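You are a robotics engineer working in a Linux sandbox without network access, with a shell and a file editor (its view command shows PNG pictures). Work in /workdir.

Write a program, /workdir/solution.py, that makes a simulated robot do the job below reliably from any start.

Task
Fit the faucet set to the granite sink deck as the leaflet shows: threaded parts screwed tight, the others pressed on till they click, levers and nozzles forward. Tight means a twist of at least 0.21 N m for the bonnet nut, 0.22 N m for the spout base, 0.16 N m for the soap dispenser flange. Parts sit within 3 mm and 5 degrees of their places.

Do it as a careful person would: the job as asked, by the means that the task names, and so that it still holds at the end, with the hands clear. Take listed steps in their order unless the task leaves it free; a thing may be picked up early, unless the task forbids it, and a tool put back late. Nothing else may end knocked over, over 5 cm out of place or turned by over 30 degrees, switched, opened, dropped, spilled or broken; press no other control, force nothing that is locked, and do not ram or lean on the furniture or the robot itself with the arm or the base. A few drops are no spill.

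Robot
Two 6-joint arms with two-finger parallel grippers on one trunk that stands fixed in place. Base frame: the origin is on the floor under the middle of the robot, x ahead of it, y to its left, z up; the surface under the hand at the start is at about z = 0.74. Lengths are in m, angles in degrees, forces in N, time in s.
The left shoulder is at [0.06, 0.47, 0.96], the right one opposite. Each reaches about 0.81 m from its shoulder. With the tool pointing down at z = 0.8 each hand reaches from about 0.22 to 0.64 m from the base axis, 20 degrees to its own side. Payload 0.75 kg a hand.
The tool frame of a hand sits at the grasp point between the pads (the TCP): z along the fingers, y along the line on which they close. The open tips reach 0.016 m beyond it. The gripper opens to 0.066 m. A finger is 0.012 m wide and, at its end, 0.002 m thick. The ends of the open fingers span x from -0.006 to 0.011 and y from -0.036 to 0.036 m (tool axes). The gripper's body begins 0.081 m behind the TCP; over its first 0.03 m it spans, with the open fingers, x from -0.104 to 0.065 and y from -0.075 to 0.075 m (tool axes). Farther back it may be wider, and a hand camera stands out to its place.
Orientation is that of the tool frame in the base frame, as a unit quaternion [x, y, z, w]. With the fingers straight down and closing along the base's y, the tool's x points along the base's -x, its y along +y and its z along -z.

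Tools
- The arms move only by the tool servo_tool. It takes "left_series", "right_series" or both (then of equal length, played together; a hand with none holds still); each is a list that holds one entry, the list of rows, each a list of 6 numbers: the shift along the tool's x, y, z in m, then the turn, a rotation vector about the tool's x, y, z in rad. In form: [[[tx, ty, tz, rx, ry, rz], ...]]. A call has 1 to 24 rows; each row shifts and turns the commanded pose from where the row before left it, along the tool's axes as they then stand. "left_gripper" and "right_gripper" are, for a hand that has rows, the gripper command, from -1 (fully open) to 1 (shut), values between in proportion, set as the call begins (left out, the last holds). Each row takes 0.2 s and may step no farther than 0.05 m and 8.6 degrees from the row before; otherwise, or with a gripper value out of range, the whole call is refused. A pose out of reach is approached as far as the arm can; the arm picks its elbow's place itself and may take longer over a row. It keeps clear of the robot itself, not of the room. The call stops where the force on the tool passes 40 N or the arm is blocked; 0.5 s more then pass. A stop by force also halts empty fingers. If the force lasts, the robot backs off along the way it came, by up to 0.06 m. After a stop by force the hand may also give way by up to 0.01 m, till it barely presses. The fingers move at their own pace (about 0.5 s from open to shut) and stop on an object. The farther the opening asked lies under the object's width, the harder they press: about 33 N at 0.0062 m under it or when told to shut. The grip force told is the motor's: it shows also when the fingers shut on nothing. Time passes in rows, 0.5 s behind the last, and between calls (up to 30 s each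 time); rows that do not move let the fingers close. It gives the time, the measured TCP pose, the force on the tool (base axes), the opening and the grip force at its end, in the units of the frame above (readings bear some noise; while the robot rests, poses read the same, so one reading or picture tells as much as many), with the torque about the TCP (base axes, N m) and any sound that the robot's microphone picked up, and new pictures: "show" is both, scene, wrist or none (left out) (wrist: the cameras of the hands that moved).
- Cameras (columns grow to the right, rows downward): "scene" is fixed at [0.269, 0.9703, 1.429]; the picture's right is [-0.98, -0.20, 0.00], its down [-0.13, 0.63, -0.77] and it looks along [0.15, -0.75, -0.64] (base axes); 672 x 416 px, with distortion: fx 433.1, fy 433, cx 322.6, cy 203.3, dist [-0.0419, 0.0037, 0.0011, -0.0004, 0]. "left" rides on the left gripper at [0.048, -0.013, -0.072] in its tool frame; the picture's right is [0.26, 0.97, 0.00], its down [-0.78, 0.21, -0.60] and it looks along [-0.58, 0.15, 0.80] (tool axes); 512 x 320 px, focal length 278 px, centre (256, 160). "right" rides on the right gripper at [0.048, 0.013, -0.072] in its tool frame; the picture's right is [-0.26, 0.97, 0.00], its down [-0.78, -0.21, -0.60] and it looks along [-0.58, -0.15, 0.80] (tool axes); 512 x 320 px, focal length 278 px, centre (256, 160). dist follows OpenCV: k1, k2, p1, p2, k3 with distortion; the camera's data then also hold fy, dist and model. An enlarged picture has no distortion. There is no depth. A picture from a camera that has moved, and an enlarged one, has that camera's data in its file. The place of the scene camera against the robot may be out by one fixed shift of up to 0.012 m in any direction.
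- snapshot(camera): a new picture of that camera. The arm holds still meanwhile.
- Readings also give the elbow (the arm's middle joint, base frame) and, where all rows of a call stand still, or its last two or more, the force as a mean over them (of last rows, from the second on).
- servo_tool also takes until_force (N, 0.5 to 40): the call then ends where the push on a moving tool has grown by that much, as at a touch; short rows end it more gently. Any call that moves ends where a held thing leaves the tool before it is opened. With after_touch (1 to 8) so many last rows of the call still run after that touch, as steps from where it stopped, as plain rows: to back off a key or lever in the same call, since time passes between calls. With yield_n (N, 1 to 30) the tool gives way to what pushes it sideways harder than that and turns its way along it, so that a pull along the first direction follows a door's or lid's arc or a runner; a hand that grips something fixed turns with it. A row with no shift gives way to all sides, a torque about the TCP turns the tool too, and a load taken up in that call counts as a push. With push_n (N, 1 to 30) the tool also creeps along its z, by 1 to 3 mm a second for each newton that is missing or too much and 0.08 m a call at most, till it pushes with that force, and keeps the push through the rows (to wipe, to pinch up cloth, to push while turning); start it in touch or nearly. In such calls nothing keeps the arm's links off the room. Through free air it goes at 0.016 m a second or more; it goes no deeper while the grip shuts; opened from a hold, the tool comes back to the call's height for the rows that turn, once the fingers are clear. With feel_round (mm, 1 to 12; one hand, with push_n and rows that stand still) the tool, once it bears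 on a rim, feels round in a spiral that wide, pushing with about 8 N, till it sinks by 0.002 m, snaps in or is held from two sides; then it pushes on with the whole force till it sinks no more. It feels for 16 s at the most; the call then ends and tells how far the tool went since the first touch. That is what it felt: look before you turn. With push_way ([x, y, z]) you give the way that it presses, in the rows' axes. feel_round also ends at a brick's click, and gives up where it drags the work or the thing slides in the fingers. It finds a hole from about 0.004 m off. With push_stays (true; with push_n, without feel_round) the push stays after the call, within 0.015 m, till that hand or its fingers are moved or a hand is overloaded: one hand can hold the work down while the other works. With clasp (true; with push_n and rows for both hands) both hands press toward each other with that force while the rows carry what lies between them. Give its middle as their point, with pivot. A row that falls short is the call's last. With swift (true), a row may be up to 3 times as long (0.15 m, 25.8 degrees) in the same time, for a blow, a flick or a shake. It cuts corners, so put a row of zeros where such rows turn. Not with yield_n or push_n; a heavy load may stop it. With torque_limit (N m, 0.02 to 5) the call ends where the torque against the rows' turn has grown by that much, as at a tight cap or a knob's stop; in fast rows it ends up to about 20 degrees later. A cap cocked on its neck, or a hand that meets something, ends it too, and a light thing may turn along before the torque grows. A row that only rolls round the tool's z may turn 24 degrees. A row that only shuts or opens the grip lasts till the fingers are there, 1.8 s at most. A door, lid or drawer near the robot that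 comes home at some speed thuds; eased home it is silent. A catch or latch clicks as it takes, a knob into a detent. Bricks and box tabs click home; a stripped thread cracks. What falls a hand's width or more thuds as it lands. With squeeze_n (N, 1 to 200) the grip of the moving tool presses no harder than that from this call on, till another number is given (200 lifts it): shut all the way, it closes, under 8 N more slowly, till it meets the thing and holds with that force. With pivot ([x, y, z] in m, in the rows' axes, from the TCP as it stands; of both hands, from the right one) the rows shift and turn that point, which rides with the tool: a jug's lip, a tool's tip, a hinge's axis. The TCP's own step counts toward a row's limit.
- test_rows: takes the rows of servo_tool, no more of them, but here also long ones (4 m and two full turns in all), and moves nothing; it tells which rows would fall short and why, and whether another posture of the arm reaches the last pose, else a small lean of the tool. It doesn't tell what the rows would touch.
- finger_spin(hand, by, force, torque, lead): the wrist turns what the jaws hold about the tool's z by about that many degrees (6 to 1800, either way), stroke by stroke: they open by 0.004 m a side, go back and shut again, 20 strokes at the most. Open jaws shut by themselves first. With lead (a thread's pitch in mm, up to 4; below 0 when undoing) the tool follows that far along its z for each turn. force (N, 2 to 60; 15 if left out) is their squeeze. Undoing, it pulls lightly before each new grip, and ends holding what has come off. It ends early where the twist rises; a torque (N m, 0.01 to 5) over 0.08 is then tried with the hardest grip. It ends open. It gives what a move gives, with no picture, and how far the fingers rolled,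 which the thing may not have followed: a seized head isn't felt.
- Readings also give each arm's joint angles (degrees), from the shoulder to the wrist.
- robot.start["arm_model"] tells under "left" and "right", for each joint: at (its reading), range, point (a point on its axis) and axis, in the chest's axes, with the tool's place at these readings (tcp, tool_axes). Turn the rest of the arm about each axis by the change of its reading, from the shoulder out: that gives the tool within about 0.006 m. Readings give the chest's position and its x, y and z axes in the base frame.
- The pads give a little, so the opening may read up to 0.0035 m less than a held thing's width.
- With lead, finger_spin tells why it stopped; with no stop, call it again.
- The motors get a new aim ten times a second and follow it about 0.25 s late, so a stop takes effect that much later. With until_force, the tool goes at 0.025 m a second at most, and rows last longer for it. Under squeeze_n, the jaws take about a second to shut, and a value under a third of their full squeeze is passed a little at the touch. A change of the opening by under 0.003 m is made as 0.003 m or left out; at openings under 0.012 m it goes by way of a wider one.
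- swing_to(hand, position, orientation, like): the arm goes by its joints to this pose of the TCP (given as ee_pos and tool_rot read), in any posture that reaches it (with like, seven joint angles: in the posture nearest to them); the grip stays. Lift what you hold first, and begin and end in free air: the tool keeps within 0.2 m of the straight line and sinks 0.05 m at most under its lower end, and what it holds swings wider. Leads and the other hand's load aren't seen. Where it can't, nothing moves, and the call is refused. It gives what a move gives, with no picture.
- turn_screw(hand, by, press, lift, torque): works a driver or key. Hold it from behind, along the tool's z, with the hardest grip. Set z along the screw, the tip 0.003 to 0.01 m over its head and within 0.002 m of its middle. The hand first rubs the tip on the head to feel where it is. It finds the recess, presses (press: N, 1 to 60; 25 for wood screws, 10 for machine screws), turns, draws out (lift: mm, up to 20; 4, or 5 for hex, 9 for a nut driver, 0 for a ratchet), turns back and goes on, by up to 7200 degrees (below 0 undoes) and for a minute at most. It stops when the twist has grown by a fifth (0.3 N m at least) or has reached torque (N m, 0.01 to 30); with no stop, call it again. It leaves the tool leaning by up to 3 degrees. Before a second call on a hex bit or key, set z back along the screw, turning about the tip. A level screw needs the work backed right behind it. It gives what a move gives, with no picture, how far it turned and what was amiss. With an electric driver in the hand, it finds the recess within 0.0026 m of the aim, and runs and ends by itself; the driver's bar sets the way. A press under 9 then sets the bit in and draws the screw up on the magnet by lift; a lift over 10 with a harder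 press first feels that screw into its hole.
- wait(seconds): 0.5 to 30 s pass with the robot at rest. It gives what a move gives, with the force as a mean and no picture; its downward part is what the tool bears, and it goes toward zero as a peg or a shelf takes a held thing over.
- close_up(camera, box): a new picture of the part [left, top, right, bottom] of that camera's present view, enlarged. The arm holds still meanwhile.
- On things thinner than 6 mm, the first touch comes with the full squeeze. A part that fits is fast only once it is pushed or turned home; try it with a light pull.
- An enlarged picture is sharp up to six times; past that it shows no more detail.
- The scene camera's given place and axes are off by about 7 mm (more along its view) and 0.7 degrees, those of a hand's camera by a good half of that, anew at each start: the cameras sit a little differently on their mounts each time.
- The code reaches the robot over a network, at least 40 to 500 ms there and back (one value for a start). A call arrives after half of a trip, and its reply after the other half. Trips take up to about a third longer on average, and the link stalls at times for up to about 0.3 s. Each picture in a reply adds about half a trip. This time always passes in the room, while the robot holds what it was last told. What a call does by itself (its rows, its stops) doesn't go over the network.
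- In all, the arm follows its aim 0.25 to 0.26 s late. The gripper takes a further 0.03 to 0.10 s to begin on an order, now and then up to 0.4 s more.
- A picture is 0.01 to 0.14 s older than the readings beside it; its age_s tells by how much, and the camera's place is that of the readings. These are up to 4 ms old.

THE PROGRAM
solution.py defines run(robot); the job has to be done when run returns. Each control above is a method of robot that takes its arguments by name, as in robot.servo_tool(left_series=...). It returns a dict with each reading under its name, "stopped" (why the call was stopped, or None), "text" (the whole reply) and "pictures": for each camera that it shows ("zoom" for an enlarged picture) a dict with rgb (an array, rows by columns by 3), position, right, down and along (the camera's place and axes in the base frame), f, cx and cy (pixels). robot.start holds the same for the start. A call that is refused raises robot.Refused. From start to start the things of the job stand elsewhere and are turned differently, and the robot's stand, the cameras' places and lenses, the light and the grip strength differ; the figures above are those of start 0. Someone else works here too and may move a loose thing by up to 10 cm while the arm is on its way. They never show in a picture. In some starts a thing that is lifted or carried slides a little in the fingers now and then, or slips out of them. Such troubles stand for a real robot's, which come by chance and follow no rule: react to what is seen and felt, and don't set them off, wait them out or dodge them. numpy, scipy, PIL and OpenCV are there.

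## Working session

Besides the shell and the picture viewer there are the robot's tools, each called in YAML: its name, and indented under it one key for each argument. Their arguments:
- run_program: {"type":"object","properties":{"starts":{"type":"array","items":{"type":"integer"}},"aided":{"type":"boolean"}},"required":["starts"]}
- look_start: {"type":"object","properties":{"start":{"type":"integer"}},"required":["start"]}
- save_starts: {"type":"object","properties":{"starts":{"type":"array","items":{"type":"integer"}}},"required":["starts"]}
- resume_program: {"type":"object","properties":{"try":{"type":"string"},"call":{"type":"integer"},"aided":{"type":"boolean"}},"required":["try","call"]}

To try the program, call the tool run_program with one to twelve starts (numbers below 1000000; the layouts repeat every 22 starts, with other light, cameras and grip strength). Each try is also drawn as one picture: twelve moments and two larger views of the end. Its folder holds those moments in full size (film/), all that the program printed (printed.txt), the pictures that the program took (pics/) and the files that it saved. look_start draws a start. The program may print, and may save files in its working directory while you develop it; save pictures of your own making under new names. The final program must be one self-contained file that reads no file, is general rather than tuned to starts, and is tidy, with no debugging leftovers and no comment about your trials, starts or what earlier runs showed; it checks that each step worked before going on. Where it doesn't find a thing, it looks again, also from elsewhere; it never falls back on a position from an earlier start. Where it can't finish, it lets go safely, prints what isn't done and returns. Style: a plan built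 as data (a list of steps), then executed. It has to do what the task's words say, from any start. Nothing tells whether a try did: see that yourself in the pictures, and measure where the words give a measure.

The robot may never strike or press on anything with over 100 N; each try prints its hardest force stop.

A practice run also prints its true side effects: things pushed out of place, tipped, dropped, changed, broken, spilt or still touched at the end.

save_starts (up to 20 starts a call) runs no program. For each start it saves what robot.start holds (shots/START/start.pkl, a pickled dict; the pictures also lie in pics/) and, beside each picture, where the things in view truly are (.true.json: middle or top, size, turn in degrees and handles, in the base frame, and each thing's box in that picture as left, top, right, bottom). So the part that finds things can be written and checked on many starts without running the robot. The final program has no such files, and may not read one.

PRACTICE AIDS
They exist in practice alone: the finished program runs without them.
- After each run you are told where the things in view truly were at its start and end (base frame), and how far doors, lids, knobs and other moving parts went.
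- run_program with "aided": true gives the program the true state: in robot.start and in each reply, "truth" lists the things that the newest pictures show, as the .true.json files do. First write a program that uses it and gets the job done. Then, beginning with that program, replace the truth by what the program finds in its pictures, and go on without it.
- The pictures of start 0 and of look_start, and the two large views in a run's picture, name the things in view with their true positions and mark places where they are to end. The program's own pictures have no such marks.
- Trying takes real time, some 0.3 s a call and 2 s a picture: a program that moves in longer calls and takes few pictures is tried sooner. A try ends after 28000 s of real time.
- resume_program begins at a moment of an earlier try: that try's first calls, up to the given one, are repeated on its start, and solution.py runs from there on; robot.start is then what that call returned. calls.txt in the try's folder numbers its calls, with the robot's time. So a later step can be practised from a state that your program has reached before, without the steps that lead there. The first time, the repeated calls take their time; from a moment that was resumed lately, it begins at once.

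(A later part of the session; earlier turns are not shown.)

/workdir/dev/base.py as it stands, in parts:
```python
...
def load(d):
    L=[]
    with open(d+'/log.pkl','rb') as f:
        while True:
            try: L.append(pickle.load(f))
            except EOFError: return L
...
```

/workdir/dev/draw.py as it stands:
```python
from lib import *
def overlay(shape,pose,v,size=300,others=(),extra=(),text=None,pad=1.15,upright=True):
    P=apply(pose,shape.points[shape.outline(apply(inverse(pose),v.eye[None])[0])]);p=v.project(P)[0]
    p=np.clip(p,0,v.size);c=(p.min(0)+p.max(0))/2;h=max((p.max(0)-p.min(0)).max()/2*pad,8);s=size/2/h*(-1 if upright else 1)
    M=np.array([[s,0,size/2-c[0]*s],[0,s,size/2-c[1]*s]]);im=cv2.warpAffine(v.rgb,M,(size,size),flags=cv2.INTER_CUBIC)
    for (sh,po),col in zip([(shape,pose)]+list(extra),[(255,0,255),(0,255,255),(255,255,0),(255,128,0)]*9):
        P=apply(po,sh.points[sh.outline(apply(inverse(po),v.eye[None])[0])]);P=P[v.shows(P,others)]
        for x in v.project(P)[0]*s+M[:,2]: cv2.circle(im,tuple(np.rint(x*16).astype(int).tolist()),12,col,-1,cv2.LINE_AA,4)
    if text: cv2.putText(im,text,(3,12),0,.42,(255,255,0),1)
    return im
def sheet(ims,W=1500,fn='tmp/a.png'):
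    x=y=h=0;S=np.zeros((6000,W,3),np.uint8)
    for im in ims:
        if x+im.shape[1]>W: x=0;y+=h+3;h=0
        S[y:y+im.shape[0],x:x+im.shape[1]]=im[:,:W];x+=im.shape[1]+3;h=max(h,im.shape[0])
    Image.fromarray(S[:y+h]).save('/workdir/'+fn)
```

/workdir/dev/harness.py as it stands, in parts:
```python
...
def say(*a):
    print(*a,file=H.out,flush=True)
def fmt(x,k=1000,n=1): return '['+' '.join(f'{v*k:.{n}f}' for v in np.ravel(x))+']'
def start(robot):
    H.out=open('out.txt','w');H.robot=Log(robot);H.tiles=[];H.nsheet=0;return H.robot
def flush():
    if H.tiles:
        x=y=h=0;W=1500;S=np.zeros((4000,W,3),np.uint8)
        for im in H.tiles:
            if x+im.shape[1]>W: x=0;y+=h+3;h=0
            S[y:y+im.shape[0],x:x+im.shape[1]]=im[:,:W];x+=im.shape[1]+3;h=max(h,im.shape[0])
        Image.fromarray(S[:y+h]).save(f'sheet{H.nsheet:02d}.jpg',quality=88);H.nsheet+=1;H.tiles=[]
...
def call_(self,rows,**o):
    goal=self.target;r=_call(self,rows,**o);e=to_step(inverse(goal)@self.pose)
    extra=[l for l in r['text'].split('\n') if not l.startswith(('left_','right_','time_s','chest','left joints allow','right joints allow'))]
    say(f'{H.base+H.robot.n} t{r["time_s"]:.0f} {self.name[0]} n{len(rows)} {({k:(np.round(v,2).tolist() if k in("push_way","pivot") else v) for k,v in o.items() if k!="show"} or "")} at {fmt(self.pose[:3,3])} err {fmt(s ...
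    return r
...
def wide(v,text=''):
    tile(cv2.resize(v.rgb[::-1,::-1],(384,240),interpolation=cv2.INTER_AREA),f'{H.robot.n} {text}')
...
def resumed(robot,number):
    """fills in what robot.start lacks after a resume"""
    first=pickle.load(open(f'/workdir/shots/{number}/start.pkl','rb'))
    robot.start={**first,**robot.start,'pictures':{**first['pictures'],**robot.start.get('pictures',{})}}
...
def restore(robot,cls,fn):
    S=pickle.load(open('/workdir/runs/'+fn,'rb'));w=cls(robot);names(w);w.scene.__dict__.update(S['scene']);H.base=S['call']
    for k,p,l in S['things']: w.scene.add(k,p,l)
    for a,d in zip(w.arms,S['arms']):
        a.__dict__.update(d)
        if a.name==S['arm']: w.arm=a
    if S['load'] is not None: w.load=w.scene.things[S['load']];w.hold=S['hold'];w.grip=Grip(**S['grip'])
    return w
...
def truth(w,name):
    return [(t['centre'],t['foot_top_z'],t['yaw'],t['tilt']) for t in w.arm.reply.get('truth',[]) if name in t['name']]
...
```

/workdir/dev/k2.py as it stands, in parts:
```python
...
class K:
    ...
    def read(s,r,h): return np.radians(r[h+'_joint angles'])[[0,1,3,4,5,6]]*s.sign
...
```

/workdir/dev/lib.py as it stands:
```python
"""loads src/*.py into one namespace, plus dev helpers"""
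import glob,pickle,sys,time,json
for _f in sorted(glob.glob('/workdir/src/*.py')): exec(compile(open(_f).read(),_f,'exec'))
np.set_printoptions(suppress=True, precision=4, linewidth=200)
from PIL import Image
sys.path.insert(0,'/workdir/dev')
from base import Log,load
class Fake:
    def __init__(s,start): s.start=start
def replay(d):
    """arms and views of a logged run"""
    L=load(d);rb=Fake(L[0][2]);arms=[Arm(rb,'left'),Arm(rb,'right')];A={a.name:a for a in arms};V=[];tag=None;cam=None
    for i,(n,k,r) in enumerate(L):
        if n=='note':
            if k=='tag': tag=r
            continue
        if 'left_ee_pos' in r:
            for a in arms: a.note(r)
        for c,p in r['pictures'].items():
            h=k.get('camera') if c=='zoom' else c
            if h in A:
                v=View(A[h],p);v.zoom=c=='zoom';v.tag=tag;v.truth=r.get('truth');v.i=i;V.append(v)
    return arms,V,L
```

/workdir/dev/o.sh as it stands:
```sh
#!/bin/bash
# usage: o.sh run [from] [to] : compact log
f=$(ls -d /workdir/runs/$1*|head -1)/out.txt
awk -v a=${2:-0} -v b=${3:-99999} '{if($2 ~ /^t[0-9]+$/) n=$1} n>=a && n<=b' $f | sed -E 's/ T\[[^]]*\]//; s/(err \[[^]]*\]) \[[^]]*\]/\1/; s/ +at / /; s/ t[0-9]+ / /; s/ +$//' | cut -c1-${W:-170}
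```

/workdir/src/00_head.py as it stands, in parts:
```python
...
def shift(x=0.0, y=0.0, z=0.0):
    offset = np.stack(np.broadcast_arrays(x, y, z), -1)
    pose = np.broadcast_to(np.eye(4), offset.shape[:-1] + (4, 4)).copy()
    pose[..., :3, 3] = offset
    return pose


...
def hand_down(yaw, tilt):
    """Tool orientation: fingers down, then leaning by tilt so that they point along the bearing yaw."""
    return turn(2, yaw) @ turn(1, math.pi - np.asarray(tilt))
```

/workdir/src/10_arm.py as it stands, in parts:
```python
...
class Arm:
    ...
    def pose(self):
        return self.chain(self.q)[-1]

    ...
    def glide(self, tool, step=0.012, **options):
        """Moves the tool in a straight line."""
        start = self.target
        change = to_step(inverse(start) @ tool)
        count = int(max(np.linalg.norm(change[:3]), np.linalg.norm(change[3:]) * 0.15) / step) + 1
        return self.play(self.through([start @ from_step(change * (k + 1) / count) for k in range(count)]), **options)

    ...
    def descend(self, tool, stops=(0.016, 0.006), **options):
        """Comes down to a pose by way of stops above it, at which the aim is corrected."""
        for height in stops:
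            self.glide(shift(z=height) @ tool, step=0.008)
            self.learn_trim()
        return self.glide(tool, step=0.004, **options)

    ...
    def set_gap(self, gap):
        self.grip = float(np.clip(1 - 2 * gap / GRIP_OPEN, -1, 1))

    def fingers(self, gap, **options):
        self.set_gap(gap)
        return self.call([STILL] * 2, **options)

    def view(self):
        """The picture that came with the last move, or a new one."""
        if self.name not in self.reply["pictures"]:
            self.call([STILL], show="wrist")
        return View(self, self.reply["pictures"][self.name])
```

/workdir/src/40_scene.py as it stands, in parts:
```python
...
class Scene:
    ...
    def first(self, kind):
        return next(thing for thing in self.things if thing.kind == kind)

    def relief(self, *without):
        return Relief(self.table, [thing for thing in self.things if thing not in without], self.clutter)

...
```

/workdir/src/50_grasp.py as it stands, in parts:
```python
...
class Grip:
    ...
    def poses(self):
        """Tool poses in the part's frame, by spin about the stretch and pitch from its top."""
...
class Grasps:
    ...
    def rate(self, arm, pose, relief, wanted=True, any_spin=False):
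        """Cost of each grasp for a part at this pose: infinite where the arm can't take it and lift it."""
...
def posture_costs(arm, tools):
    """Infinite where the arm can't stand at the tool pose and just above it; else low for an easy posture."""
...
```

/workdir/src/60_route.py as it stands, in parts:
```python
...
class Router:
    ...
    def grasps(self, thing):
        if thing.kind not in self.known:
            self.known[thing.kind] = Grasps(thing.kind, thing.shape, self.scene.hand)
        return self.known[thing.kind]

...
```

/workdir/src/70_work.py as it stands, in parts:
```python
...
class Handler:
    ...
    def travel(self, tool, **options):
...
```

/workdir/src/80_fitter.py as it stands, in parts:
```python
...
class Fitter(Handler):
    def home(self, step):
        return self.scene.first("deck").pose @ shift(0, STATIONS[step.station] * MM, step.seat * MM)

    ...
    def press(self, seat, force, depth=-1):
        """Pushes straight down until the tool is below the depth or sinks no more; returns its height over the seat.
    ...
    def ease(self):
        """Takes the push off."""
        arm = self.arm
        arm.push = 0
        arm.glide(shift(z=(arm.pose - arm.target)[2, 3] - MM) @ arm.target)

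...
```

```bash
cd /workdir && cat > tmp/h.py <<'E'
import sys;sys.path.insert(0,'dev')
from base import load
import glob
for d in sorted(glob.glob('runs/01[2-9]*')+glob.glob('runs/02*')):
    try: L=load(d)
    except Exception as e: print(d,e);continue
    print(d,[(i,r.get('heard')) for i,(n,k,r) in enumerate(L) if n!='note' and r.get('heard')])
E
python3 tmp/h.py; dev/o.sh 018 0 179 | grep -vE "^hold|^   fit" | tail -45; cat dev/base.py
```

```text
runs/012_start1 []
runs/013_start1 []
runs/014_start1 []
runs/015_start1 []
runs/016_start1 []
runs/017_start1 []
runs/018_start1 []
runs/019_start1 []
runs/020_start1 []
runs/021_start1 []
runs/022_start1 [(108, 'snap'), (135, 'snap'), (180, 'pop'), (183, 'snap, snap')]
133 l n24 [221.0 550.2 1119.3] err [1.0 0.2 -0.7] F[5 1 4] gap 30.3
134 r n18 [549.2 -240.0 866.2] err [0.7 0.8 -1.1] F[-7 -3 1] gap 30.3
136 r n8 [552.1 -230.8 825.5] err [-0.6 -0.0 0.0] F[-5 -2 2] gap 30.3
137 r n4 [553.5 -229.8 816.6] err [0.8 1.0 1.1] F[1 0 3] gap 30.3
138 r n4 [552.2 -230.1 810.2] err [-0.5 0.6 0.7] F[2 0 3] gap 30.3
139 r n2 [552.1 -230.5 809.5] err [-0.7 0.2 -0.0] F[-2 -1 5] gap 11.6
140 r n8 [551.9 -230.3 853.2] err [-0.8 0.4 -1.3] F[-0 -0 -5] gap 11.6
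142 r n9 [492.9 -0.0 811.1] err [1.2 1.9 -0.4] F[-9 -10 1] gap 11.6
143 r n4 [492.4 -0.4 797.6] err [0.7 1.5 1.1] F[2 1 2] gap 11.6
144 r n4 [490.3 -2.6 786.3] err [-1.4 -0.7 -0.2] F[2 2 2] gap 11.6
145 r n4 [490.1 -2.9 781.3] err [-1.6 -1.0 0.9] F[-8 -8 5] gap 11.6
146 r n2 [490.1 -2.9 781.1] err [-1.6 -1.0 0.7] F[4 4 -0] gap 30.6
147 r n8 [492.0 -0.8 824.2] err [0.3 1.1 -1.2] F[-0 -0 -4] gap 30.6
MOVE red cartridge left True 0.4 [621.7 231.8 804.6] tilt [0.32 -0.12 -0.94] real 261
148 r n5 [533.8 -94.6 910.6] err [313.8 455.4 -209.4] F[11 10 -1] gap 30.6
149 r n24 [219.3 -549.2 1121.0] err [-0.7 0.8 1.0] F[4 -1 4] gap 30.6
150 l n3 [289.8 543.6 1113.9] err [-194.9 536.9 274.5] F[-5 -1 -5] gap 30.3
151 l n24 [484.3 5.3 838.1] err [-0.4 -1.4 -1.2] F[-10 10 1] gap 30.3
153 l n8 [490.3 -2.4 798.2] err [0.8 0.5 -0.7] F[-10 11 2] gap 30.3
154 l n4 [490.1 -6.1 789.1] err [0.6 -3.1 0.3] F[-3 3 2] gap 30.3
155 l n4 [488.2 -4.0 781.2] err [-1.3 -1.0 -1.6] F[3 -4 2] gap 30.3
156 l n2 [488.2 -3.8 780.6] err [-1.3 -0.8 -2.2] F[5 -5 3] gap 11.6
157 l n8 [486.7 -0.9 827.4] err [-2.8 2.1 -0.4] F[-1 2 -5] gap 11.6
159 l n12 [611.4 204.7 885.0] err [0.5 0.7 -2.0] F[1 -1 2] gap 11.6
162 l n6 [622.4 231.8 881.7] err [0.1 -0.1 -4.3] F[2 -1 1] gap 11.6
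163 l n3 [622.8 232.5 879.8] err [0.5 0.5 0.8] F[2 -1 3] gap 11.6
164 l n3 [623.7 232.4 876.0] err [1.4 0.4 2.0] F[3 -1 2] gap 11.6
165 l n4 [622.7 232.6 870.7] err [0.4 0.7 0.7] F[3 -1 3] gap 11.6
166 l n3 [622.1 232.9 866.0] err [-0.3 0.9 -1.7] F[4 -1 4] gap 11.6 push 1
167 l n4 [622.4 232.8 865.6] err [0.1 0.8 2.6] F[1 -0 6] gap 11.6 push 1
168 l n3 [622.2 232.7 862.7] err [-0.1 0.7 0.1] F[3 -1 8] gap 11.6 push 5
169 l n3 [622.2 232.5 861.1] err [-0.0 -0.2 1.4] F[5 -2 11] gap 11.6 push 9
170 l n3 [620.6 233.0 854.0] err [-1.6 0.3 -4.1] F[6 -3 14] gap 11.6 push 15
171 l n5 [621.1 232.8 850.0] err [-1.1 0.1 -1.0] F[4 -1 19] gap 11.6 push 17
172 l n4 [621.7 232.4 845.7] err [-0.5 -0.4 -1.3] F[1 -1 21] gap 11.6 push 21
173 l n4 [621.8 232.2 844.9] err [-0.4 -0.5 2.2] F[-4 1 24] gap 11.6 push 25
174 l n3 [622.0 232.2 844.6] err [-0.2 -0.5 2.7] F[-5 1 26] gap 11.6 push 27
pressed to -3.7805460723538964
175 l n4 [621.8 232.6 845.6] err [-0.4 -0.1 1.9] F[-11 4 4] gap 11.6
176 l n2 [622.3 232.1 845.2] err [0.1 -0.6 1.6] F[-9 3 2] gap 30.3
177 l n8 [623.5 232.2 886.4] err [1.3 -0.5 -2.2] F[-2 1 -5] gap 30.3
178 l n1 [623.8 232.1 887.2] err [1.6 -0.6 -1.4] F[-1 1 -4] gap 30.3
CHECK red cartridge [0.5 -0.0 -0.9] [0.4 0.4 -160.0] seat 1.5
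SNAP carts 179
MOVE nut left True 0.6 [621.7 231.8 815.2] tilt [0.34 -0.01 -0.94] real 315
import numpy as np, pickle, math
from scipy.spatial.transform import Rotation as Rot
np.set_printoptions(suppress=True, precision=4, linewidth=200)
DOWN=Rot.from_quat([0,1,0,0]).as_matrix()
def rz(d): return Rot.from_euler('z',d,degrees=True).as_matrix()
def ry(d): return Rot.from_euler('y',d,degrees=True).as_matrix()
def rx(d): return Rot.from_euler('x',d,degrees=True).as_matrix()
def ori(yaw=0,pitch=0,roll=0): return rz(yaw)@ry(-pitch)@rx(roll)@DOWN
class Log:
    """wraps robot and logs all replies"""
    def __init__(s,robot):
        s.r=robot; s.start=robot.start; s.Refused=robot.Refused; s.f=open('log.pkl','wb'); s.n=0
        pickle.dump(('start',{},robot.start),s.f); s.f.flush()
    def __getattr__(s,name):
        def call(**k):
            r=getattr(s.r,name)(**k); s.n+=1
            pickle.dump((name,k,r),s.f); s.f.flush()
            return r
        return call
    def note(s,tag,data):
        pickle.dump(('note',tag,data),s.f); s.f.flush()
def load(d):
    L=[]
    with open(d+'/log.pkl','rb') as f:
        while True:
            try: L.append(pickle.load(f))
            except EOFError: return L
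class Arm:
    def __init__(s,robot,h):
        s.robot=robot;s.h=h;s.take(robot.start);s.cp=s.p.copy();s.cR=s.R.copy()
    def take(s,r):
        h=s.h; s.last=r
        s.p=np.array(r[h+'_ee_pos']);s.R=Rot.from_quat(r[h+'_tool_rot']).as_matrix();s.q=np.array(r[h+'_joint angles']);s.F=np.array(r[h+'_wrist_force']);s.gap=r[h+'_finger_gap']
        return r
    def swing(s,p,R,**k):
        r=s.take(s.robot.swing_to(hand=s.h,position=[float(x) for x in p],orientation=[float(x) for x in Rot.from_matrix(R).as_quat()],**k)); s.cp=np.array(p,float);s.cR=R.copy(); return r
    def go(s,p,R=None,step=0.04,rest=1,**k):
        p=np.array(p,float); R=s.cR if R is None else R
        w=Rot.from_matrix(s.cR.T@R).as_rotvec()
        n=int(max(1,math.ceil(np.linalg.norm(p-s.cp)/step),math.ceil(np.degrees(np.linalg.norm(w))/8)))
        rows=[];Rc=s.cR.copy();d=(p-s.cp)/n
        for i in range(n):
            rows.append([*map(float,Rc.T@d),*map(float,w/n)]);Rc=Rc@Rot.from_rotvec(w/n).as_matrix()
        rows+=[[0.]*6]*rest
        for i in range(0,len(rows),24):
            r=s.take(s.robot.servo_tool(**{s.h+'_series':[rows[i:i+24]]},**k))
            if r['stopped']: print('STOP',r['stopped'])
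        s.cp=p;s.cR=R.copy(); return r
```

```bash
cd /workdir
cat > solution.py <<'E'
import sys; sys.path.insert(0,'/workdir/dev')
from harness import *
def run(robot):
    resumed(robot,1);robot=start(robot);w=restore(robot,Fitter,'018_start1/snap_carts.pkl');sc=w.scene
    try:
        a=w.arm
        for step in (PLAN[2],PLAN[1]):
            th=sc.first(step.part);say('CART',step.part,fmt(th.pose[:3,3]))
            g=w.router.grasps(th);c=g.rate(a,th.pose,sc.relief(*[t for t in sc.things if not t.loose and t.kind!='deck']));i=np.unravel_index(c.argmin(),c.shape);grip=g.grips[i[0]];grasp=g.poses[i]
            tool=th.pose@grasp;a.set_gap(grip.gap);w.travel(shift(z=.05)@tool);a.descend(tool);a.fingers(0)
            if step is PLAN[2]:
                for f in (20,27,32,36,40):
                    say('press',f,w.press(tool,f)*1e3)
                    if a.cut_short: break
                if not a.cut_short: w.ease()
            say('PULL',truth(w,'cartridge'))
            t0=a.target
            for k in range(1,12):
                a.glide(shift(z=.003*k)@t0,step=.003)
                if a.cut_short: break
            a.view();say('TRUTH',truth(w,'cartridge'))
            for f in (20,27,33):
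                say('press',f,w.press(tool,f)*1e3)
                if a.cut_short: break
            if not a.cut_short: w.ease()
            a.fingers(grip.gap);a.glide(shift(z=.05)@a.target);a.view();say('TRUTH',truth(w,'cartridge'))
    except Failed as e: say('FAILED',e)
    finally: flush()
E
```

```text
(no output)
```

resume_program:
  try: "018_start1"
  call: 179
  aided: true

```text
start 1: the program ran to its end; ended at 491 s after 75 calls; force stops 1, the hardest at 40 N; side effects: none; picture: runs/023_start1/film.png
truly, at the start (base frame, m): granite sink deck middle [0.626, 0.106, 0.791], turned -91.0 degrees; red faucet cartridge middle [0.556, -0.235, 0.796], turned -91.0 degrees; handle escutcheon middle [0.396, 0.408, 0.758], turned 118.0 degrees; blue faucet cartridge middle [0.555, -0.291, 0.796], turned -91.0 degrees; handle escutcheon middle [0.435, -0.36, 0.758], turned -175.0 degrees; spout gasket middle [0.439, -0.26, 0.787], turned -91.0 degrees; soap pump middle [0.735, -0.301, 0.748], turned -171.0 degrees; side sprayer middle [0.478, 0.211, 0.754], turned -79.0 degrees; bonnet nut middle [0.366, 0.273, 0.748], turned -64.0 degrees; hot lever handle middle [0.489, 0.269, 0.756], turned -88.0 degrees; red index button middle [0.5, -0.233, 0.779], turned -91.0 degrees; bonnet nut middle [0.501, 0.094, 0.748], turned 143.0 degrees; cold lever handle middle [0.4, -0.049, 0.756], turned -63.0 degrees; blue index button middle [0.499, -0.289, 0.779], turned -91.0 degrees; spout base middle [0.455, -0.155, 0.76], turned 161.0 degrees; gooseneck spout middle [0.676, 0.423, 0.848], turned -90.0 degrees
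truly, at the end (base frame, m): granite sink deck middle [0.623, 0.107, 0.791], turned -92.0 degrees; red faucet cartridge middle [0.627, 0.227, 0.839], turned -68.0 degrees; handle escutcheon middle [0.396, 0.408, 0.758], turned 118.0 degrees; blue faucet cartridge middle [0.621, 0.067, 0.837], turned -36.0 degrees; handle escutcheon middle [0.435, -0.36, 0.758], turned -175.0 degrees; spout gasket middle [0.624, 0.147, 0.809], turned -18.0 degrees; soap pump middle [0.735, -0.301, 0.748], turned -171.0 degrees; side sprayer middle [0.478, 0.211, 0.754], turned -79.0 degrees; bonnet nut middle [0.366, 0.273, 0.748], turned -64.0 degrees; hot lever handle middle [0.489, 0.269, 0.756], turned -88.0 degrees; red index button middle [0.497, -0.234, 0.779], turned -92.0 degrees; bonnet nut middle [0.501, 0.094, 0.748], turned 143.0 degrees; cold lever handle middle [0.4, -0.049, 0.756], turned -63.0 degrees; blue index button middle [0.496, -0.29, 0.779], turned -92.0 degrees; spout base middle [0.455, -0.155, 0.76], turned 161.0 degrees; gooseneck spout middle [0.676, 0.423, 0.848], turned -90.0 degrees
```

```bash
cd /workdir; dev/o.sh 023 | grep -vE "^hold|^   fit"
```

```text
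CART red cartridge [621.7 231.8 804.6]
180 l n5 [625.4 231.4 899.1] err [3.2 -0.2 -0.7] F[2 -1 2] gap 30.3
181 l n7 [624.1 231.5 865.1] err [1.9 -0.0 -0.7] F[2 -0 3] gap 30.3
182 l n4 [622.9 232.0 856.8] err [0.7 0.5 1.0] F[3 -1 3] gap 30.3
183 l n4 [622.4 231.9 849.6] err [0.2 0.3 -0.2] F[3 -1 3] gap 30.3
184 l n2 [622.7 231.9 847.9] err [0.4 0.3 -1.9] F[5 -2 8] gap 11.6
185 l n4 [622.5 231.8 847.7] err [0.3 0.3 2.8] F[-2 2 12] gap 11.6 push 1
186 l n3 [622.5 231.8 847.7] err [0.3 0.2 3.0] F[-1 2 12] gap 11.6 push 3
187 l n3 [622.3 231.8 847.6] err [0.1 0.2 2.9] F[1 0 14] gap 11.6 push 8
188 l n3 [622.5 231.7 847.3] err [0.3 0.1 2.7] F[4 -0 19] gap 11.6 push 15
189 l n3 [622.6 231.6 847.1] err [0.4 0.0 2.8] F[9 -3 25] gap 11.6 push 20
press 20 -2.745085143670667
190 l n3 [622.1 231.6 845.9] err [-0.2 -0.0 1.8] F[12 -4 26] gap 11.6 push 26
191 l n3 [621.6 231.8 844.7] err [-0.7 0.3 1.8] F[4 -1 26] gap 11.6 push 27
192 l n3 [621.5 231.8 844.6] err [-0.7 0.3 2.9] F[-4 2 25] gap 11.6 push 27
press 27 -5.256995305982781
193 l n3 [621.6 231.7 844.4] err [-0.6 0.2 2.8] F[-3 2 29] gap 11.6 push 32
press 32 -5.473209677341995
194 l n3 [621.8 231.8 844.2] err [-0.4 0.2 2.8] F[2 -0 34] gap 11.6 push 36
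press 36 -5.644766693504222
195 l n3 [621.4 232.4 845.3] err [-0.8 0.8 4.1] F[9 -3 38] gap 11.6 stops so far: 1, the hardest at 40 N | stopped in row 3 (left hand): the force on the tool passed its 
press 40 -4.534477805187231
PULL [([0.629, 0.226, 0.837], [0.808, 0.865], -69.0, 0), ([0.626, 0.066, 0.837], [0.808, 0.865], -36.0, 0)]
196 l n3 [621.3 232.2 846.2] err [-0.1 -0.2 -2.1] F[16 -5 -8] gap 11.6 stops so far: 1, the hardest at 40 N
197 l n3 [620.9 232.4 846.6] err [-0.5 -0.0 -4.7] F[9 -3 -12] gap 11.6 stops so far: 1, the hardest at 40 N
198 l n3 [620.6 232.6 848.7] err [-0.8 0.2 -5.6] F[7 -2 -16] gap 11.6 stops so far: 1, the hardest at 40 N
199 l n3 [620.3 232.6 850.1] err [-1.1 0.2 -7.2] F[6 -2 -17] gap 11.6 stops so far: 1, the hardest at 40 N
200 l n4 [620.6 232.5 851.8] err [-0.8 0.1 -8.5] F[12 -4 -16] gap 11.6 stops so far: 1, the hardest at 40 N
201 l n3 [620.0 232.7 852.6] err [-1.4 0.3 -10.7] F[10 -4 -16] gap 11.6 stops so far: 1, the hardest at 40 N
202 l n4 [619.7 232.9 854.2] err [-1.7 0.5 -12.1] F[15 -5 -14] gap 11.6 stops so far: 1, the hardest at 40 N
203 l n4 [619.5 232.9 854.8] err [-1.9 0.5 -14.5] F[11 -4 -16] gap 11.6 stops so far: 1, the hardest at 40 N
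204 l n4 [619.3 233.0 856.2] err [-2.1 0.7 -16.1] F[9 -3 -17] gap 11.6 stops so far: 1, the hardest at 40 N
205 l n4 [619.0 233.2 858.8] err [-2.4 0.8 -16.5] F[6 -2 -16] gap 11.6 stops so far: 1, the hardest at 40 N
206 l n4 [619.0 233.1 860.1] err [-2.4 0.8 -18.3] F[12 -4 -16] gap 11.6 stops so far: 1, the hardest at 40 N
207 l n1 [618.9 233.2 860.4] err [-2.5 0.9 -17.9] F[13 -5 -15] gap 11.6 stops so far: 1, the hardest at 40 N
TRUTH [([0.627, 0.226, 0.85], [0.821, 0.88], -68.0, 6), ([0.626, 0.066, 0.837], [0.808, 0.865], -36.0, 0)]
208 l n9 [621.3 231.5 860.8] err [-0.9 -0.1 3.4] F[-6 4 0] gap 11.6 push 1 stops so far: 1, the hardest at 40 N
209 l n3 [621.4 231.4 860.6] err [-0.8 -0.2 2.9] F[-12 6 1] gap 11.6 push 4 stops so far: 1, the hardest at 40 N
210 l n3 [621.9 231.5 860.4] err [-0.3 -0.0 2.7] F[-4 2 7] gap 11.6 push 9 stops so far: 1, the hardest at 40 N
211 l n3 [622.0 231.5 858.5] err [-0.3 -0.0 1.1] F[0 0 12] gap 11.6 push 15 stops so far: 1, the hardest at 40 N
212 l n3 [621.4 232.0 851.6] err [-0.9 0.4 -3.9] F[-1 1 11] gap 11.6 push 20 stops so far: 1, the hardest at 40 N
213 l n5 [621.4 232.1 845.4] err [-0.8 0.5 -3.2] F[-1 1 13] gap 11.6 push 20 stops so far: 1, the hardest at 40 N
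214 l n5 [621.7 232.0 844.9] err [-0.5 0.4 2.5] F[-11 6 19] gap 11.6 push 20 stops so far: 1, the hardest at 40 N
215 l n3 [621.9 231.8 844.9] err [-0.3 0.2 3.0] F[-13 6 19] gap 11.6 push 20 stops so far: 1, the hardest at 40 N
press 20 -4.965290256037647
216 l n3 [621.9 231.7 844.6] err [-0.3 0.2 2.7] F[6 -2 27] gap 11.6 push 26 stops so far: 1, the hardest at 40 N
217 l n3 [621.9 231.8 844.6] err [-0.3 0.2 2.9] F[8 -2 28] gap 11.6 push 27 stops so far: 1, the hardest at 40 N
press 27 -5.273383658535025
218 l n3 [621.8 231.7 844.4] err [-0.4 0.1 2.8] F[4 -1 30] gap 11.6 push 33 stops so far: 1, the hardest at 40 N
press 33 -5.466457551208337
219 l n4 [621.4 232.2 848.0] err [-0.8 0.6 4.6] F[-7 4 -9] gap 11.6 stops so far: 1, the hardest at 40 N
220 l n2 [623.7 229.9 851.5] err [1.5 -1.7 8.1] F[1 0 -5] gap 30.3 stops so far: 1, the hardest at 40 N
221 l n7 [622.8 229.9 908.1] err [0.6 -1.7 14.7] F[-1 0 -4] gap 30.3 stops so far: 1, the hardest at 40 N
222 l n1 [623.1 229.7 908.9] err [0.9 -1.9 15.5] F[-1 1 -4] gap 30.3 stops so far: 1, the hardest at 40 N
TRUTH [([0.629, 0.225, 0.839], [0.811, 0.867], -67.0, 0), ([0.626, 0.066, 0.837], [0.808, 0.865], -36.0, 0)]
CART blue cartridge [618.6 71.8 804.6]
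224 l n10 [615.2 74.7 897.2] err [-1.0 -0.2 -2.2] F[-12 7 0] gap 30.3 stops so far: 1, the hardest at 40 N
225 l n7 [616.5 73.8 867.8] err [0.3 -1.1 2.4] F[3 -2 3] gap 30.3 stops so far: 1, the hardest at 40 N
226 l n4 [616.0 73.7 855.8] err [-0.2 -1.2 0.5] F[3 -2 3] gap 30.3 stops so far: 1, the hardest at 40 N
227 l n4 [614.8 73.5 848.9] err [-1.4 -1.3 -0.5] F[3 -2 3] gap 30.3 stops so far: 1, the hardest at 40 N
228 l n2 [616.4 74.7 848.1] err [0.2 -0.1 -1.2] F[3 -1 6] gap 11.6 stops so far: 1, the hardest at 40 N
PULL [([0.629, 0.225, 0.839], [0.811, 0.867], -67.0, 0), ([0.626, 0.065, 0.837], [0.808, 0.865], -35.0, 1)]
229 l n3 [616.3 75.1 849.2] err [0.1 0.3 -3.2] F[10 -7 -7] gap 11.6 stops so far: 1, the hardest at 40 N
230 l n3 [615.8 75.7 849.3] err [-0.4 0.9 -6.1] F[9 -6 -8] gap 11.6 stops so far: 1, the hardest at 40 N
231 l n4 [614.9 76.4 849.5] err [-1.3 1.6 -8.9] F[5 -4 -11] gap 11.6 stops so far: 1, the hardest at 40 N
232 l n4 [614.5 76.6 850.2] err [-1.7 1.8 -11.2] F[7 -6 -15] gap 11.6 stops so far: 1, the hardest at 40 N
233 l n4 [614.2 76.9 850.2] err [-2.0 2.0 -14.2] F[9 -7 -15] gap 11.6 stops so far: 1, the hardest at 40 N
234 l n4 [613.8 77.2 850.1] err [-2.4 2.4 -17.3] F[11 -9 -16] gap 11.6 stops so far: 1, the hardest at 40 N
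235 l n4 [612.5 77.7 850.3] err [-3.7 2.8 -20.1] F[4 -4 -17] gap 11.6 stops so far: 1, the hardest at 40 N
236 l n3 [612.4 77.7 850.5] err [-3.8 2.8 -22.9] F[8 -6 -18] gap 11.6 stops so far: 1, the hardest at 40 N
237 l n4 [611.9 78.1 850.6] err [-4.3 3.2 -25.8] F[6 -5 -18] gap 11.6 stops so far: 1, the hardest at 40 N
238 l n3 [611.0 78.4 851.0] err [-5.2 3.6 -28.4] F[2 -3 -20] gap 11.6 stops so far: 1, the hardest at 40 N
239 l n4 [610.7 78.5 851.3] err [-5.5 3.7 -31.1] F[6 -5 -21] gap 11.6 stops so far: 1, the hardest at 40 N
240 l n1 [610.6 78.5 851.4] err [-5.6 3.7 -31.0] F[6 -5 -20] gap 11.6 stops so far: 1, the hardest at 40 N
TRUTH [([0.627, 0.227, 0.839], [0.811, 0.867], -68.0, 0), ([0.62, 0.068, 0.838], [0.809, 0.867], -36.0, 4)]
241 l n14 [614.9 73.5 849.3] err [-1.3 -1.4 0.9] F[-11 9 12] gap 11.6 push 0 stops so far: 1, the hardest at 40 N
242 l n3 [615.0 73.4 849.1] err [-1.2 -1.4 2.8] F[-24 16 13] gap 11.6 push 2 stops so far: 1, the hardest at 40 N
243 l n3 [615.1 73.3 848.9] err [-1.1 -1.5 2.8] F[-24 15 16] gap 11.6 push 5 stops so far: 1, the hardest at 40 N
244 l n3 [615.6 72.5 848.2] err [-0.6 -2.3 2.4] F[-13 8 20] gap 11.6 push 11 stops so far: 1, the hardest at 40 N
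245 l n3 [615.8 72.5 847.4] err [-0.4 -2.3 2.2] F[-4 2 26] gap 11.6 push 16 stops so far: 1, the hardest at 40 N
246 l n3 [615.6 72.7 847.1] err [-0.6 -2.2 2.7] F[-6 2 25] gap 11.6 push 20 stops so far: 1, the hardest at 40 N
press 20 -2.280443960758105
247 l n3 [615.5 72.6 845.4] err [-0.7 -2.2 1.3] F[11 -6 33] gap 11.6 push 26 stops so far: 1, the hardest at 40 N
248 l n3 [615.3 73.1 845.3] err [-0.9 -1.7 2.8] F[9 -6 33] gap 11.6 push 27 stops so far: 1, the hardest at 40 N
press 27 -4.129503363326736
249 l n3 [615.1 73.1 844.9] err [-1.1 -1.7 2.6] F[4 -3 35] gap 11.6 push 33 stops so far: 1, the hardest at 40 N
250 l n3 [614.5 73.3 844.9] err [-1.7 -1.5 3.0] F[-3 -1 33] gap 11.6 push 33 stops so far: 1, the hardest at 40 N
press 33 -4.506122981651317
251 l n5 [613.8 74.4 846.7] err [-2.4 -0.4 2.8] F[1 -2 -6] gap 11.6 stops so far: 1, the hardest at 40 N
252 l n2 [614.3 74.3 850.5] err [-1.9 -0.5 6.6] F[-5 2 -4] gap 30.3 stops so far: 1, the hardest at 40 N
253 l n7 [614.9 75.3 892.9] err [-1.3 0.4 -1.0] F[2 -1 -4] gap 30.3 stops so far: 1, the hardest at 40 N
254 l n1 [614.5 75.4 893.5] err [-1.7 0.6 -0.4] F[-2 1 -4] gap 30.3 stops so far: 1, the hardest at 40 N
TRUTH [([0.627, 0.227, 0.839], [0.811, 0.867], -68.0, 0), ([0.621, 0.067, 0.837], [0.808, 0.865], -36.0, 1)]
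```

```bash
cd /workdir && for d in runs/00[2-9]* runs/01[01]*; do echo $d $(ls $d/pics 2>/dev/null | grep -c png) $(ls $d | grep -vE "pics|film|calls|printed|solution" | tr '\n' ' '); done; python3 -c "
from PIL import Image;import glob
for f in sorted(glob.glob('tmp/*.png')): print(f,Image.open(f).size)"; cat runs/005_start1/solution.py | head -40
```

```text
runs/002_start1 3
runs/003_start0 8
runs/004_start0 16
runs/005_start1 3
runs/006_start1 75 ba.pkl log.pkl
runs/006_start2 75 ba.pkl log.pkl
runs/007_start1 3 log.pkl
runs/007_start2 3 log.pkl
runs/007_start3 3 log.pkl
runs/008_start2 3 log.pkl out.txt
runs/009_start2 7 log.pkl out.txt
runs/010_start1 175 log.pkl out.txt
runs/011_start1 103 log.pkl out.txt
tmp/a.png (1280, 420)
tmp/g.png (1536, 960)
tmp/scene0.png (1344, 1248)
tmp/scene12.png (1344, 1248)
tmp/scene18.png (1344, 1248)
tmp/scene6.png (1344, 1248)
tmp/z0.png (1536, 1280)
tmp/z1.png (1536, 1280)
tmp/z2.png (1536, 1280)
tmp/z3.png (1536, 1280)
tmp/z4.png (1536, 1280)
tmp/z5.png (1536, 320)
import numpy as np, os, sys, time, pickle
from scipy.spatial.transform import Rotation as Rot
def run(robot):
    print(os.getcwd(), os.listdir('.'))
    try: print(os.listdir('/workdir'))
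    except Exception as e: print(e)
    def show(tag,r):
        print(tag,r['time_s'],r['left_ee_pos'],np.round(Rot.from_quat(r['left_tool_rot']).as_euler('xyz',degrees=True),1),r['left_wrist_force'],r['left_torque'],r['left_finger_gap'],r['stopped'])
    show('start',robot.start)
    Z=[0]*6
    for i in range(3):
        show('zero',robot.servo_tool(left_series=[[Z]]))
    for d in ([-.04,0,0],[-.04,0,0],[0,0,.04],[0,0,.04],[0,0,0],[0,0,-.04],[0,0,0],[.001,0,0],[.001,0,0],[.001,0,0],[.001,0,0],[.001,0,0],[.001,0,0],[-.001,0,0],[-.001,0,0],[-.001,0,0],[-.001,0,0],[-.001,0,0],[-.001,0,0],[-.001,0,0],[-.001,0,0],[-.001,0,0],[-.001,0,0],
      [0,.001,0],[0,.001,0],[0,.001,0],[0,.001,0],[0,.001,0],[0,.001,0],[0,-.002,0],[0,-.002,0],[0,-.002,0],[0,-.002,0],[0,-.002,0],[0,-.002,0],
      [0,0,.002],[0,0,.002],[0,0,.002],[0,0,.002],[0,0,.002],[0,0,-.002],[0,0,-.002],[0,0,-.002],[0,0,-.002],[0,0,-.002],[0,0,-.002],[0,0,-.002]):
        show(str(d),robot.servo_tool(left_series=[[list(d)+[0,0,0]]]))
    r=robot.wait(seconds=2); show('wait',r); print(r['text'])
    r=robot.test_rows(left_series=[[[-0.5,0,0,0,0,0]]]); print(r)
    r=robot.test_rows(left_series=[[[-0.05,0,0,0,0,0]]]); print(r)
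    t=time.time(); x=0
    a=np.random.rand(500,500)
    for i in range(50): a@a
    print('cpu',time.time()-t, os.cpu_count())
```

```bash
cd /workdir && ls runs/004_start0/pics runs/003_start0/pics; cat runs/004_start0/solution.py | head -40
```

```text
runs/003_start0/pics:
000_left.json
000_left.png
000_right.json
000_right.png
000_scene.json
000_scene.png
001_zoom.json
001_zoom.png
003_left.json
003_left.png
004_zoom.json
004_zoom.png
005_zoom.json
005_zoom.png
006_zoom.json
006_zoom.png

runs/004_start0/pics:
000_left.json
000_left.png
000_right.json
000_right.png
000_scene.json
000_scene.png
002_left.json
002_left.png
003_zoom.json
003_zoom.png
004_zoom.json
004_zoom.png
005_zoom.json
005_zoom.png
006_zoom.json
006_zoom.png
007_zoom.json
007_zoom.png
008_zoom.json
008_zoom.png
009_zoom.json
009_zoom.png
010_zoom.json
010_zoom.png
011_zoom.json
011_zoom.png
013_zoom.json
013_zoom.png
014_zoom.json
014_zoom.png
015_zoom.json
015_zoom.png
import numpy as np
from scipy.spatial.transform import Rotation as Rot
def run(robot):
    R0=Rot.from_quat([0,1,0,0])
    R=Rot.from_euler('z',-15,degrees=True)*Rot.from_euler('y',-20,degrees=True)*R0
    r=robot.swing_to(hand='left',position=[0.50,0.12,1.04],orientation=list(R.as_quat())); print(r['text'])
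    r=robot.snapshot(camera='left'); print(r['text'])
    for y in (95,150,205,255):
      for x in (100,190,280):
        r=robot.close_up(camera='left',box=[x,y,x+104,y+65]); print(r['text'])
```

```bash
cd /workdir && python3 -c "
from PIL import Image;import glob
fs=sorted(glob.glob('runs/004_start0/pics/*zoom.png'))
S=Image.new('RGB',(512*3,320*4))
for i,f in enumerate(fs): S.paste(Image.open(f).resize((512,320)),(512*(i%3),320*(i//3)))
S.rotate(180).save('tmp/a.png')"
```

```text
(no output)
```

View /workdir/tmp/a.png

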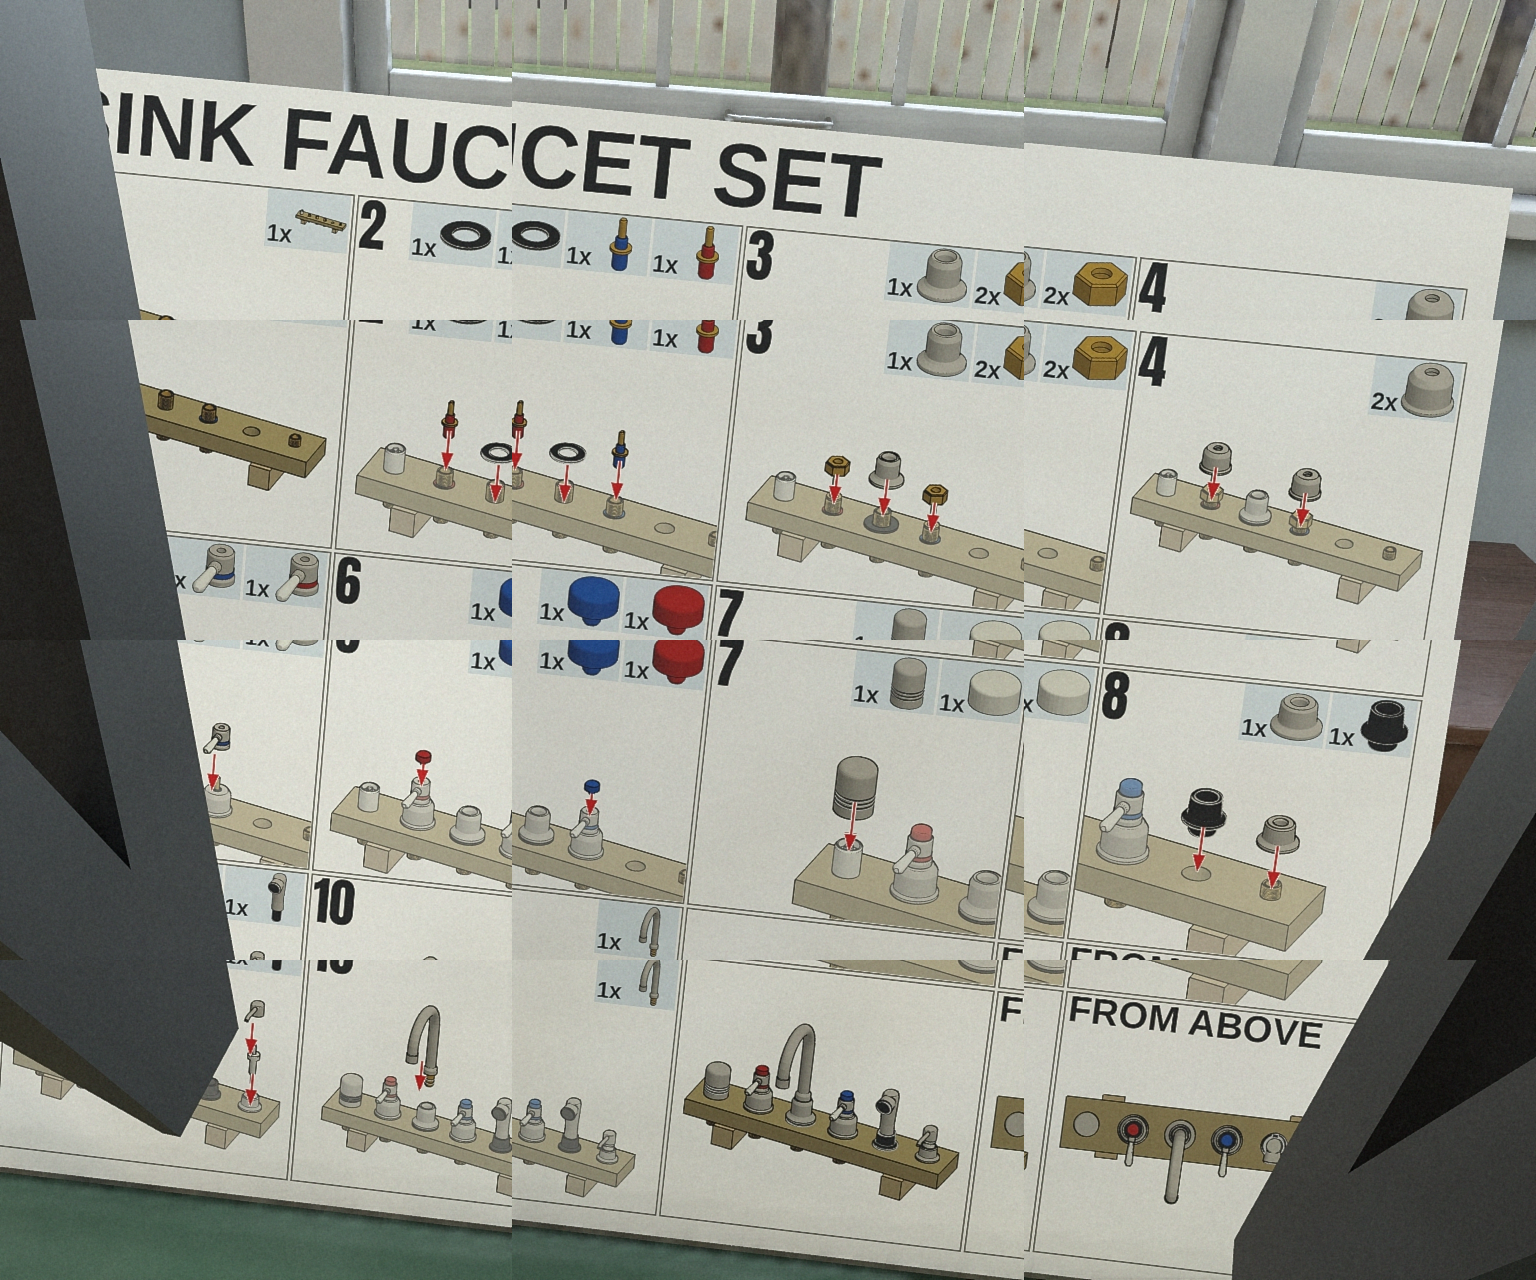

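```bash
cd /workdir && sed -i "s/'left joints allow','right joints allow'/'left joints allow','right joints allow','stops so far'/" dev/harness.py && cat > solution.py <<'E'
import sys; sys.path.insert(0,'/workdir/dev')
from harness import *
def tip_press(w,P,gap,name,forces=(15,22,28,33)):
    a=w.arm;b=math.atan2(*(P-a.shoulder)[1::-1])
    tool=shift(*P)@hand_down(b,20*DEG)@shift(-.003,0,-.0165);a.set_gap(gap);w.travel(shift(z=.05)@tool);a.descend(shift(z=.006)@tool)
    for f in forces:
        say('press',f,w.press(tool,f)*1e3);wide(a.view());say(truth(w,name),truth(w,'deck'))
        if a.cut_short: break
    if not a.cut_short: w.ease()
    a.glide(shift(z=.05)@a.target);a.view();say('TRUTH',truth(w,name))
def run(robot):
    resumed(robot,1);robot=start(robot);w=restore(robot,Fitter,'022_start1/snap_6.pkl');sc=w.scene
    try:
        a=w.arm;step=PLAN[6];home=w.home(step)
        tip_press(w,home[:3,3]+[0,0,.036],.02,'escutcheon')
        th=[t for t in sc.things if t.kind=='escutcheon' and not t.loose][0]
        g=w.router.grasps(th);c=g.rate(a,th.pose,sc.relief(*[t for t in sc.things if not t.loose and t.kind!='deck']));i=np.unravel_index(c.argmin(),c.shape);grip=g.grips[i[0]];grasp=g.poses[i]
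        tool=th.pose@grasp;a.set_gap(grip.gap);w.travel(shift(z=.05)@tool);a.descend(tool);a.fingers(0)
        t0=a.target
        for k in range(1,5):
            a.glide(shift(z=.003*k)@t0,step=.003,show='wrist');say(truth(w,'escutcheon')[0])
        for f in (5,15,21,26,30):
            say('press',f,w.press(tool,f)*1e3);wide(a.view());say(truth(w,'escutcheon')[0],truth(w,'deck'))
            if a.cut_short: break
        w.ease();wide(a.view());say(truth(w,'escutcheon')[0],truth(w,'deck'))
    except Failed as e: say('FAILED',e)
    finally: flush()
E
```

```text
(no output)
```

resume_program:
  try: "022_start1"
  call: 473
  aided: true

```text
start 1: the program ran to its end; ended at 1096 s after 0 calls; force stops 0; side effects: none; picture: runs/024_start1/film.png
truly, at the start (base frame, m): granite sink deck middle [0.626, 0.106, 0.791], turned -91.0 degrees; red faucet cartridge middle [0.556, -0.235, 0.796], turned -91.0 degrees; handle escutcheon middle [0.396, 0.408, 0.758], turned 118.0 degrees; blue faucet cartridge middle [0.555, -0.291, 0.796], turned -91.0 degrees; handle escutcheon middle [0.435, -0.36, 0.758], turned -175.0 degrees; spout gasket middle [0.439, -0.26, 0.787], turned -91.0 degrees; soap pump middle [0.735, -0.301, 0.748], turned -171.0 degrees; side sprayer middle [0.478, 0.211, 0.754], turned -79.0 degrees; bonnet nut middle [0.366, 0.273, 0.748], turned -64.0 degrees; hot lever handle middle [0.489, 0.269, 0.756], turned -88.0 degrees; red index button middle [0.5, -0.233, 0.779], turned -91.0 degrees; bonnet nut middle [0.501, 0.094, 0.748], turned 143.0 degrees; cold lever handle middle [0.4, -0.049, 0.756], turned -63.0 degrees; blue index button middle [0.499, -0.289, 0.779], turned -91.0 degrees; spout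 base middle [0.455, -0.155, 0.76], turned 161.0 degrees; gooseneck spout middle [0.676, 0.423, 0.848], turned -90.0 degrees
truly, at the end (base frame, m): granite sink deck middle [0.626, 0.106, 0.791], turned -91.0 degrees; red faucet cartridge middle [0.628, 0.226, 0.837], turned -70.0 degrees; handle escutcheon middle [0.626, 0.066, 0.826], turned 124.0 degrees; blue faucet cartridge middle [0.625, 0.066, 0.837], turned -36.0 degrees; handle escutcheon middle [0.435, -0.36, 0.758], turned -175.0 degrees; soap pump middle [0.735, -0.301, 0.748], turned -171.0 degrees; side sprayer middle [0.478, 0.211, 0.754], turned -79.0 degrees; bonnet nut middle [0.629, 0.226, 0.829], turned 22.0 degrees; hot lever handle middle [0.489, 0.269, 0.756], turned -88.0 degrees; red index button middle [0.497, -0.234, 0.779], turned -92.0 degrees; cold lever handle middle [0.4, -0.049, 0.756], turned -63.0 degrees; blue index button middle [0.496, -0.29, 0.779], turned -92.0 degrees; spout base middle [0.627, 0.146, 0.831], turned 138.0 degrees; gooseneck spout middle [0.676, 0.423, 0.848], turned -90.0 degrees; soap dispenser flange middle [0.37, -0.157, 0.752], turned -172.0 degrees; soap pump head middle [0.391, 0.201, 0.751], turned -3.0 degrees
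```

```bash
cd /workdir && cat runs/024_start1/out.txt runs/024_start1/printed.txt | tail
```

```text
FAILED out of reach
```

```bash
cd /workdir && python3 - <<'E'
s=open('solution.py').read()
s=s.replace("tool=shift(*P)@hand_down(b,20*DEG)@shift(-.003,0,-.0165);","T=shift(*P)@hand_down(b,np.arange(10,50,5)*DEG)@shift(-.003,0,-.0165);tool=T[posture_costs(a,T).argmin()];")
open('solution.py','w').write(s)
E
```

```text
(no output)
```

resume_program:
  try: "022_start1"
  call: 473
  aided: true

```text
start 1: the program ran to its end; ended at 1184 s after 52 calls; force stops 0; side effects: fs hot bell is still touched; picture: runs/025_start1/film.png
truly, at the start (base frame, m): granite sink deck middle [0.626, 0.106, 0.791], turned -91.0 degrees; red faucet cartridge middle [0.556, -0.235, 0.796], turned -91.0 degrees; handle escutcheon middle [0.396, 0.408, 0.758], turned 118.0 degrees; blue faucet cartridge middle [0.555, -0.291, 0.796], turned -91.0 degrees; handle escutcheon middle [0.435, -0.36, 0.758], turned -175.0 degrees; spout gasket middle [0.439, -0.26, 0.787], turned -91.0 degrees; soap pump middle [0.735, -0.301, 0.748], turned -171.0 degrees; side sprayer middle [0.478, 0.211, 0.754], turned -79.0 degrees; bonnet nut middle [0.366, 0.273, 0.748], turned -64.0 degrees; hot lever handle middle [0.489, 0.269, 0.756], turned -88.0 degrees; red index button middle [0.5, -0.233, 0.779], turned -91.0 degrees; bonnet nut middle [0.501, 0.094, 0.748], turned 143.0 degrees; cold lever handle middle [0.4, -0.049, 0.756], turned -63.0 degrees; blue index button middle [0.499, -0.289, 0.779], turned -91.0 degrees; spout base middle [0.455, -0.155, 0.76], turned 161.0 degrees; gooseneck spout middle [0.676, 0.423, 0.848], turned -90.0 degrees
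truly, at the end (base frame, m): granite sink deck middle [0.626, 0.106, 0.791], turned -91.0 degrees; handle escutcheon middle [0.625, 0.067, 0.829], turned 124.0 degrees; blue faucet cartridge middle [0.625, 0.066, 0.837], turned -36.0 degrees; handle escutcheon middle [0.435, -0.36, 0.758], turned -175.0 degrees; spout gasket middle [0.626, 0.146, 0.809], turned -18.0 degrees; soap pump middle [0.735, -0.301, 0.748], turned -171.0 degrees; side sprayer middle [0.478, 0.211, 0.754], turned -79.0 degrees; hot lever handle middle [0.489, 0.269, 0.756], turned -88.0 degrees; red index button middle [0.497, -0.234, 0.779], turned -92.0 degrees; cold lever handle middle [0.4, -0.049, 0.756], turned -63.0 degrees; blue index button middle [0.496, -0.29, 0.779], turned -92.0 degrees; spout base middle [0.627, 0.146, 0.831], turned 139.0 degrees; gooseneck spout middle [0.676, 0.423, 0.848], turned -90.0 degrees; soap dispenser flange middle [0.37, -0.157, 0.752], turned -172.0 degrees; soap pump head middle [0.391, 0.201, 0.751], turned -3.0 degrees; sprayer holder middle [0.578, -0.374, 0.76], turned 176.0 degrees
```

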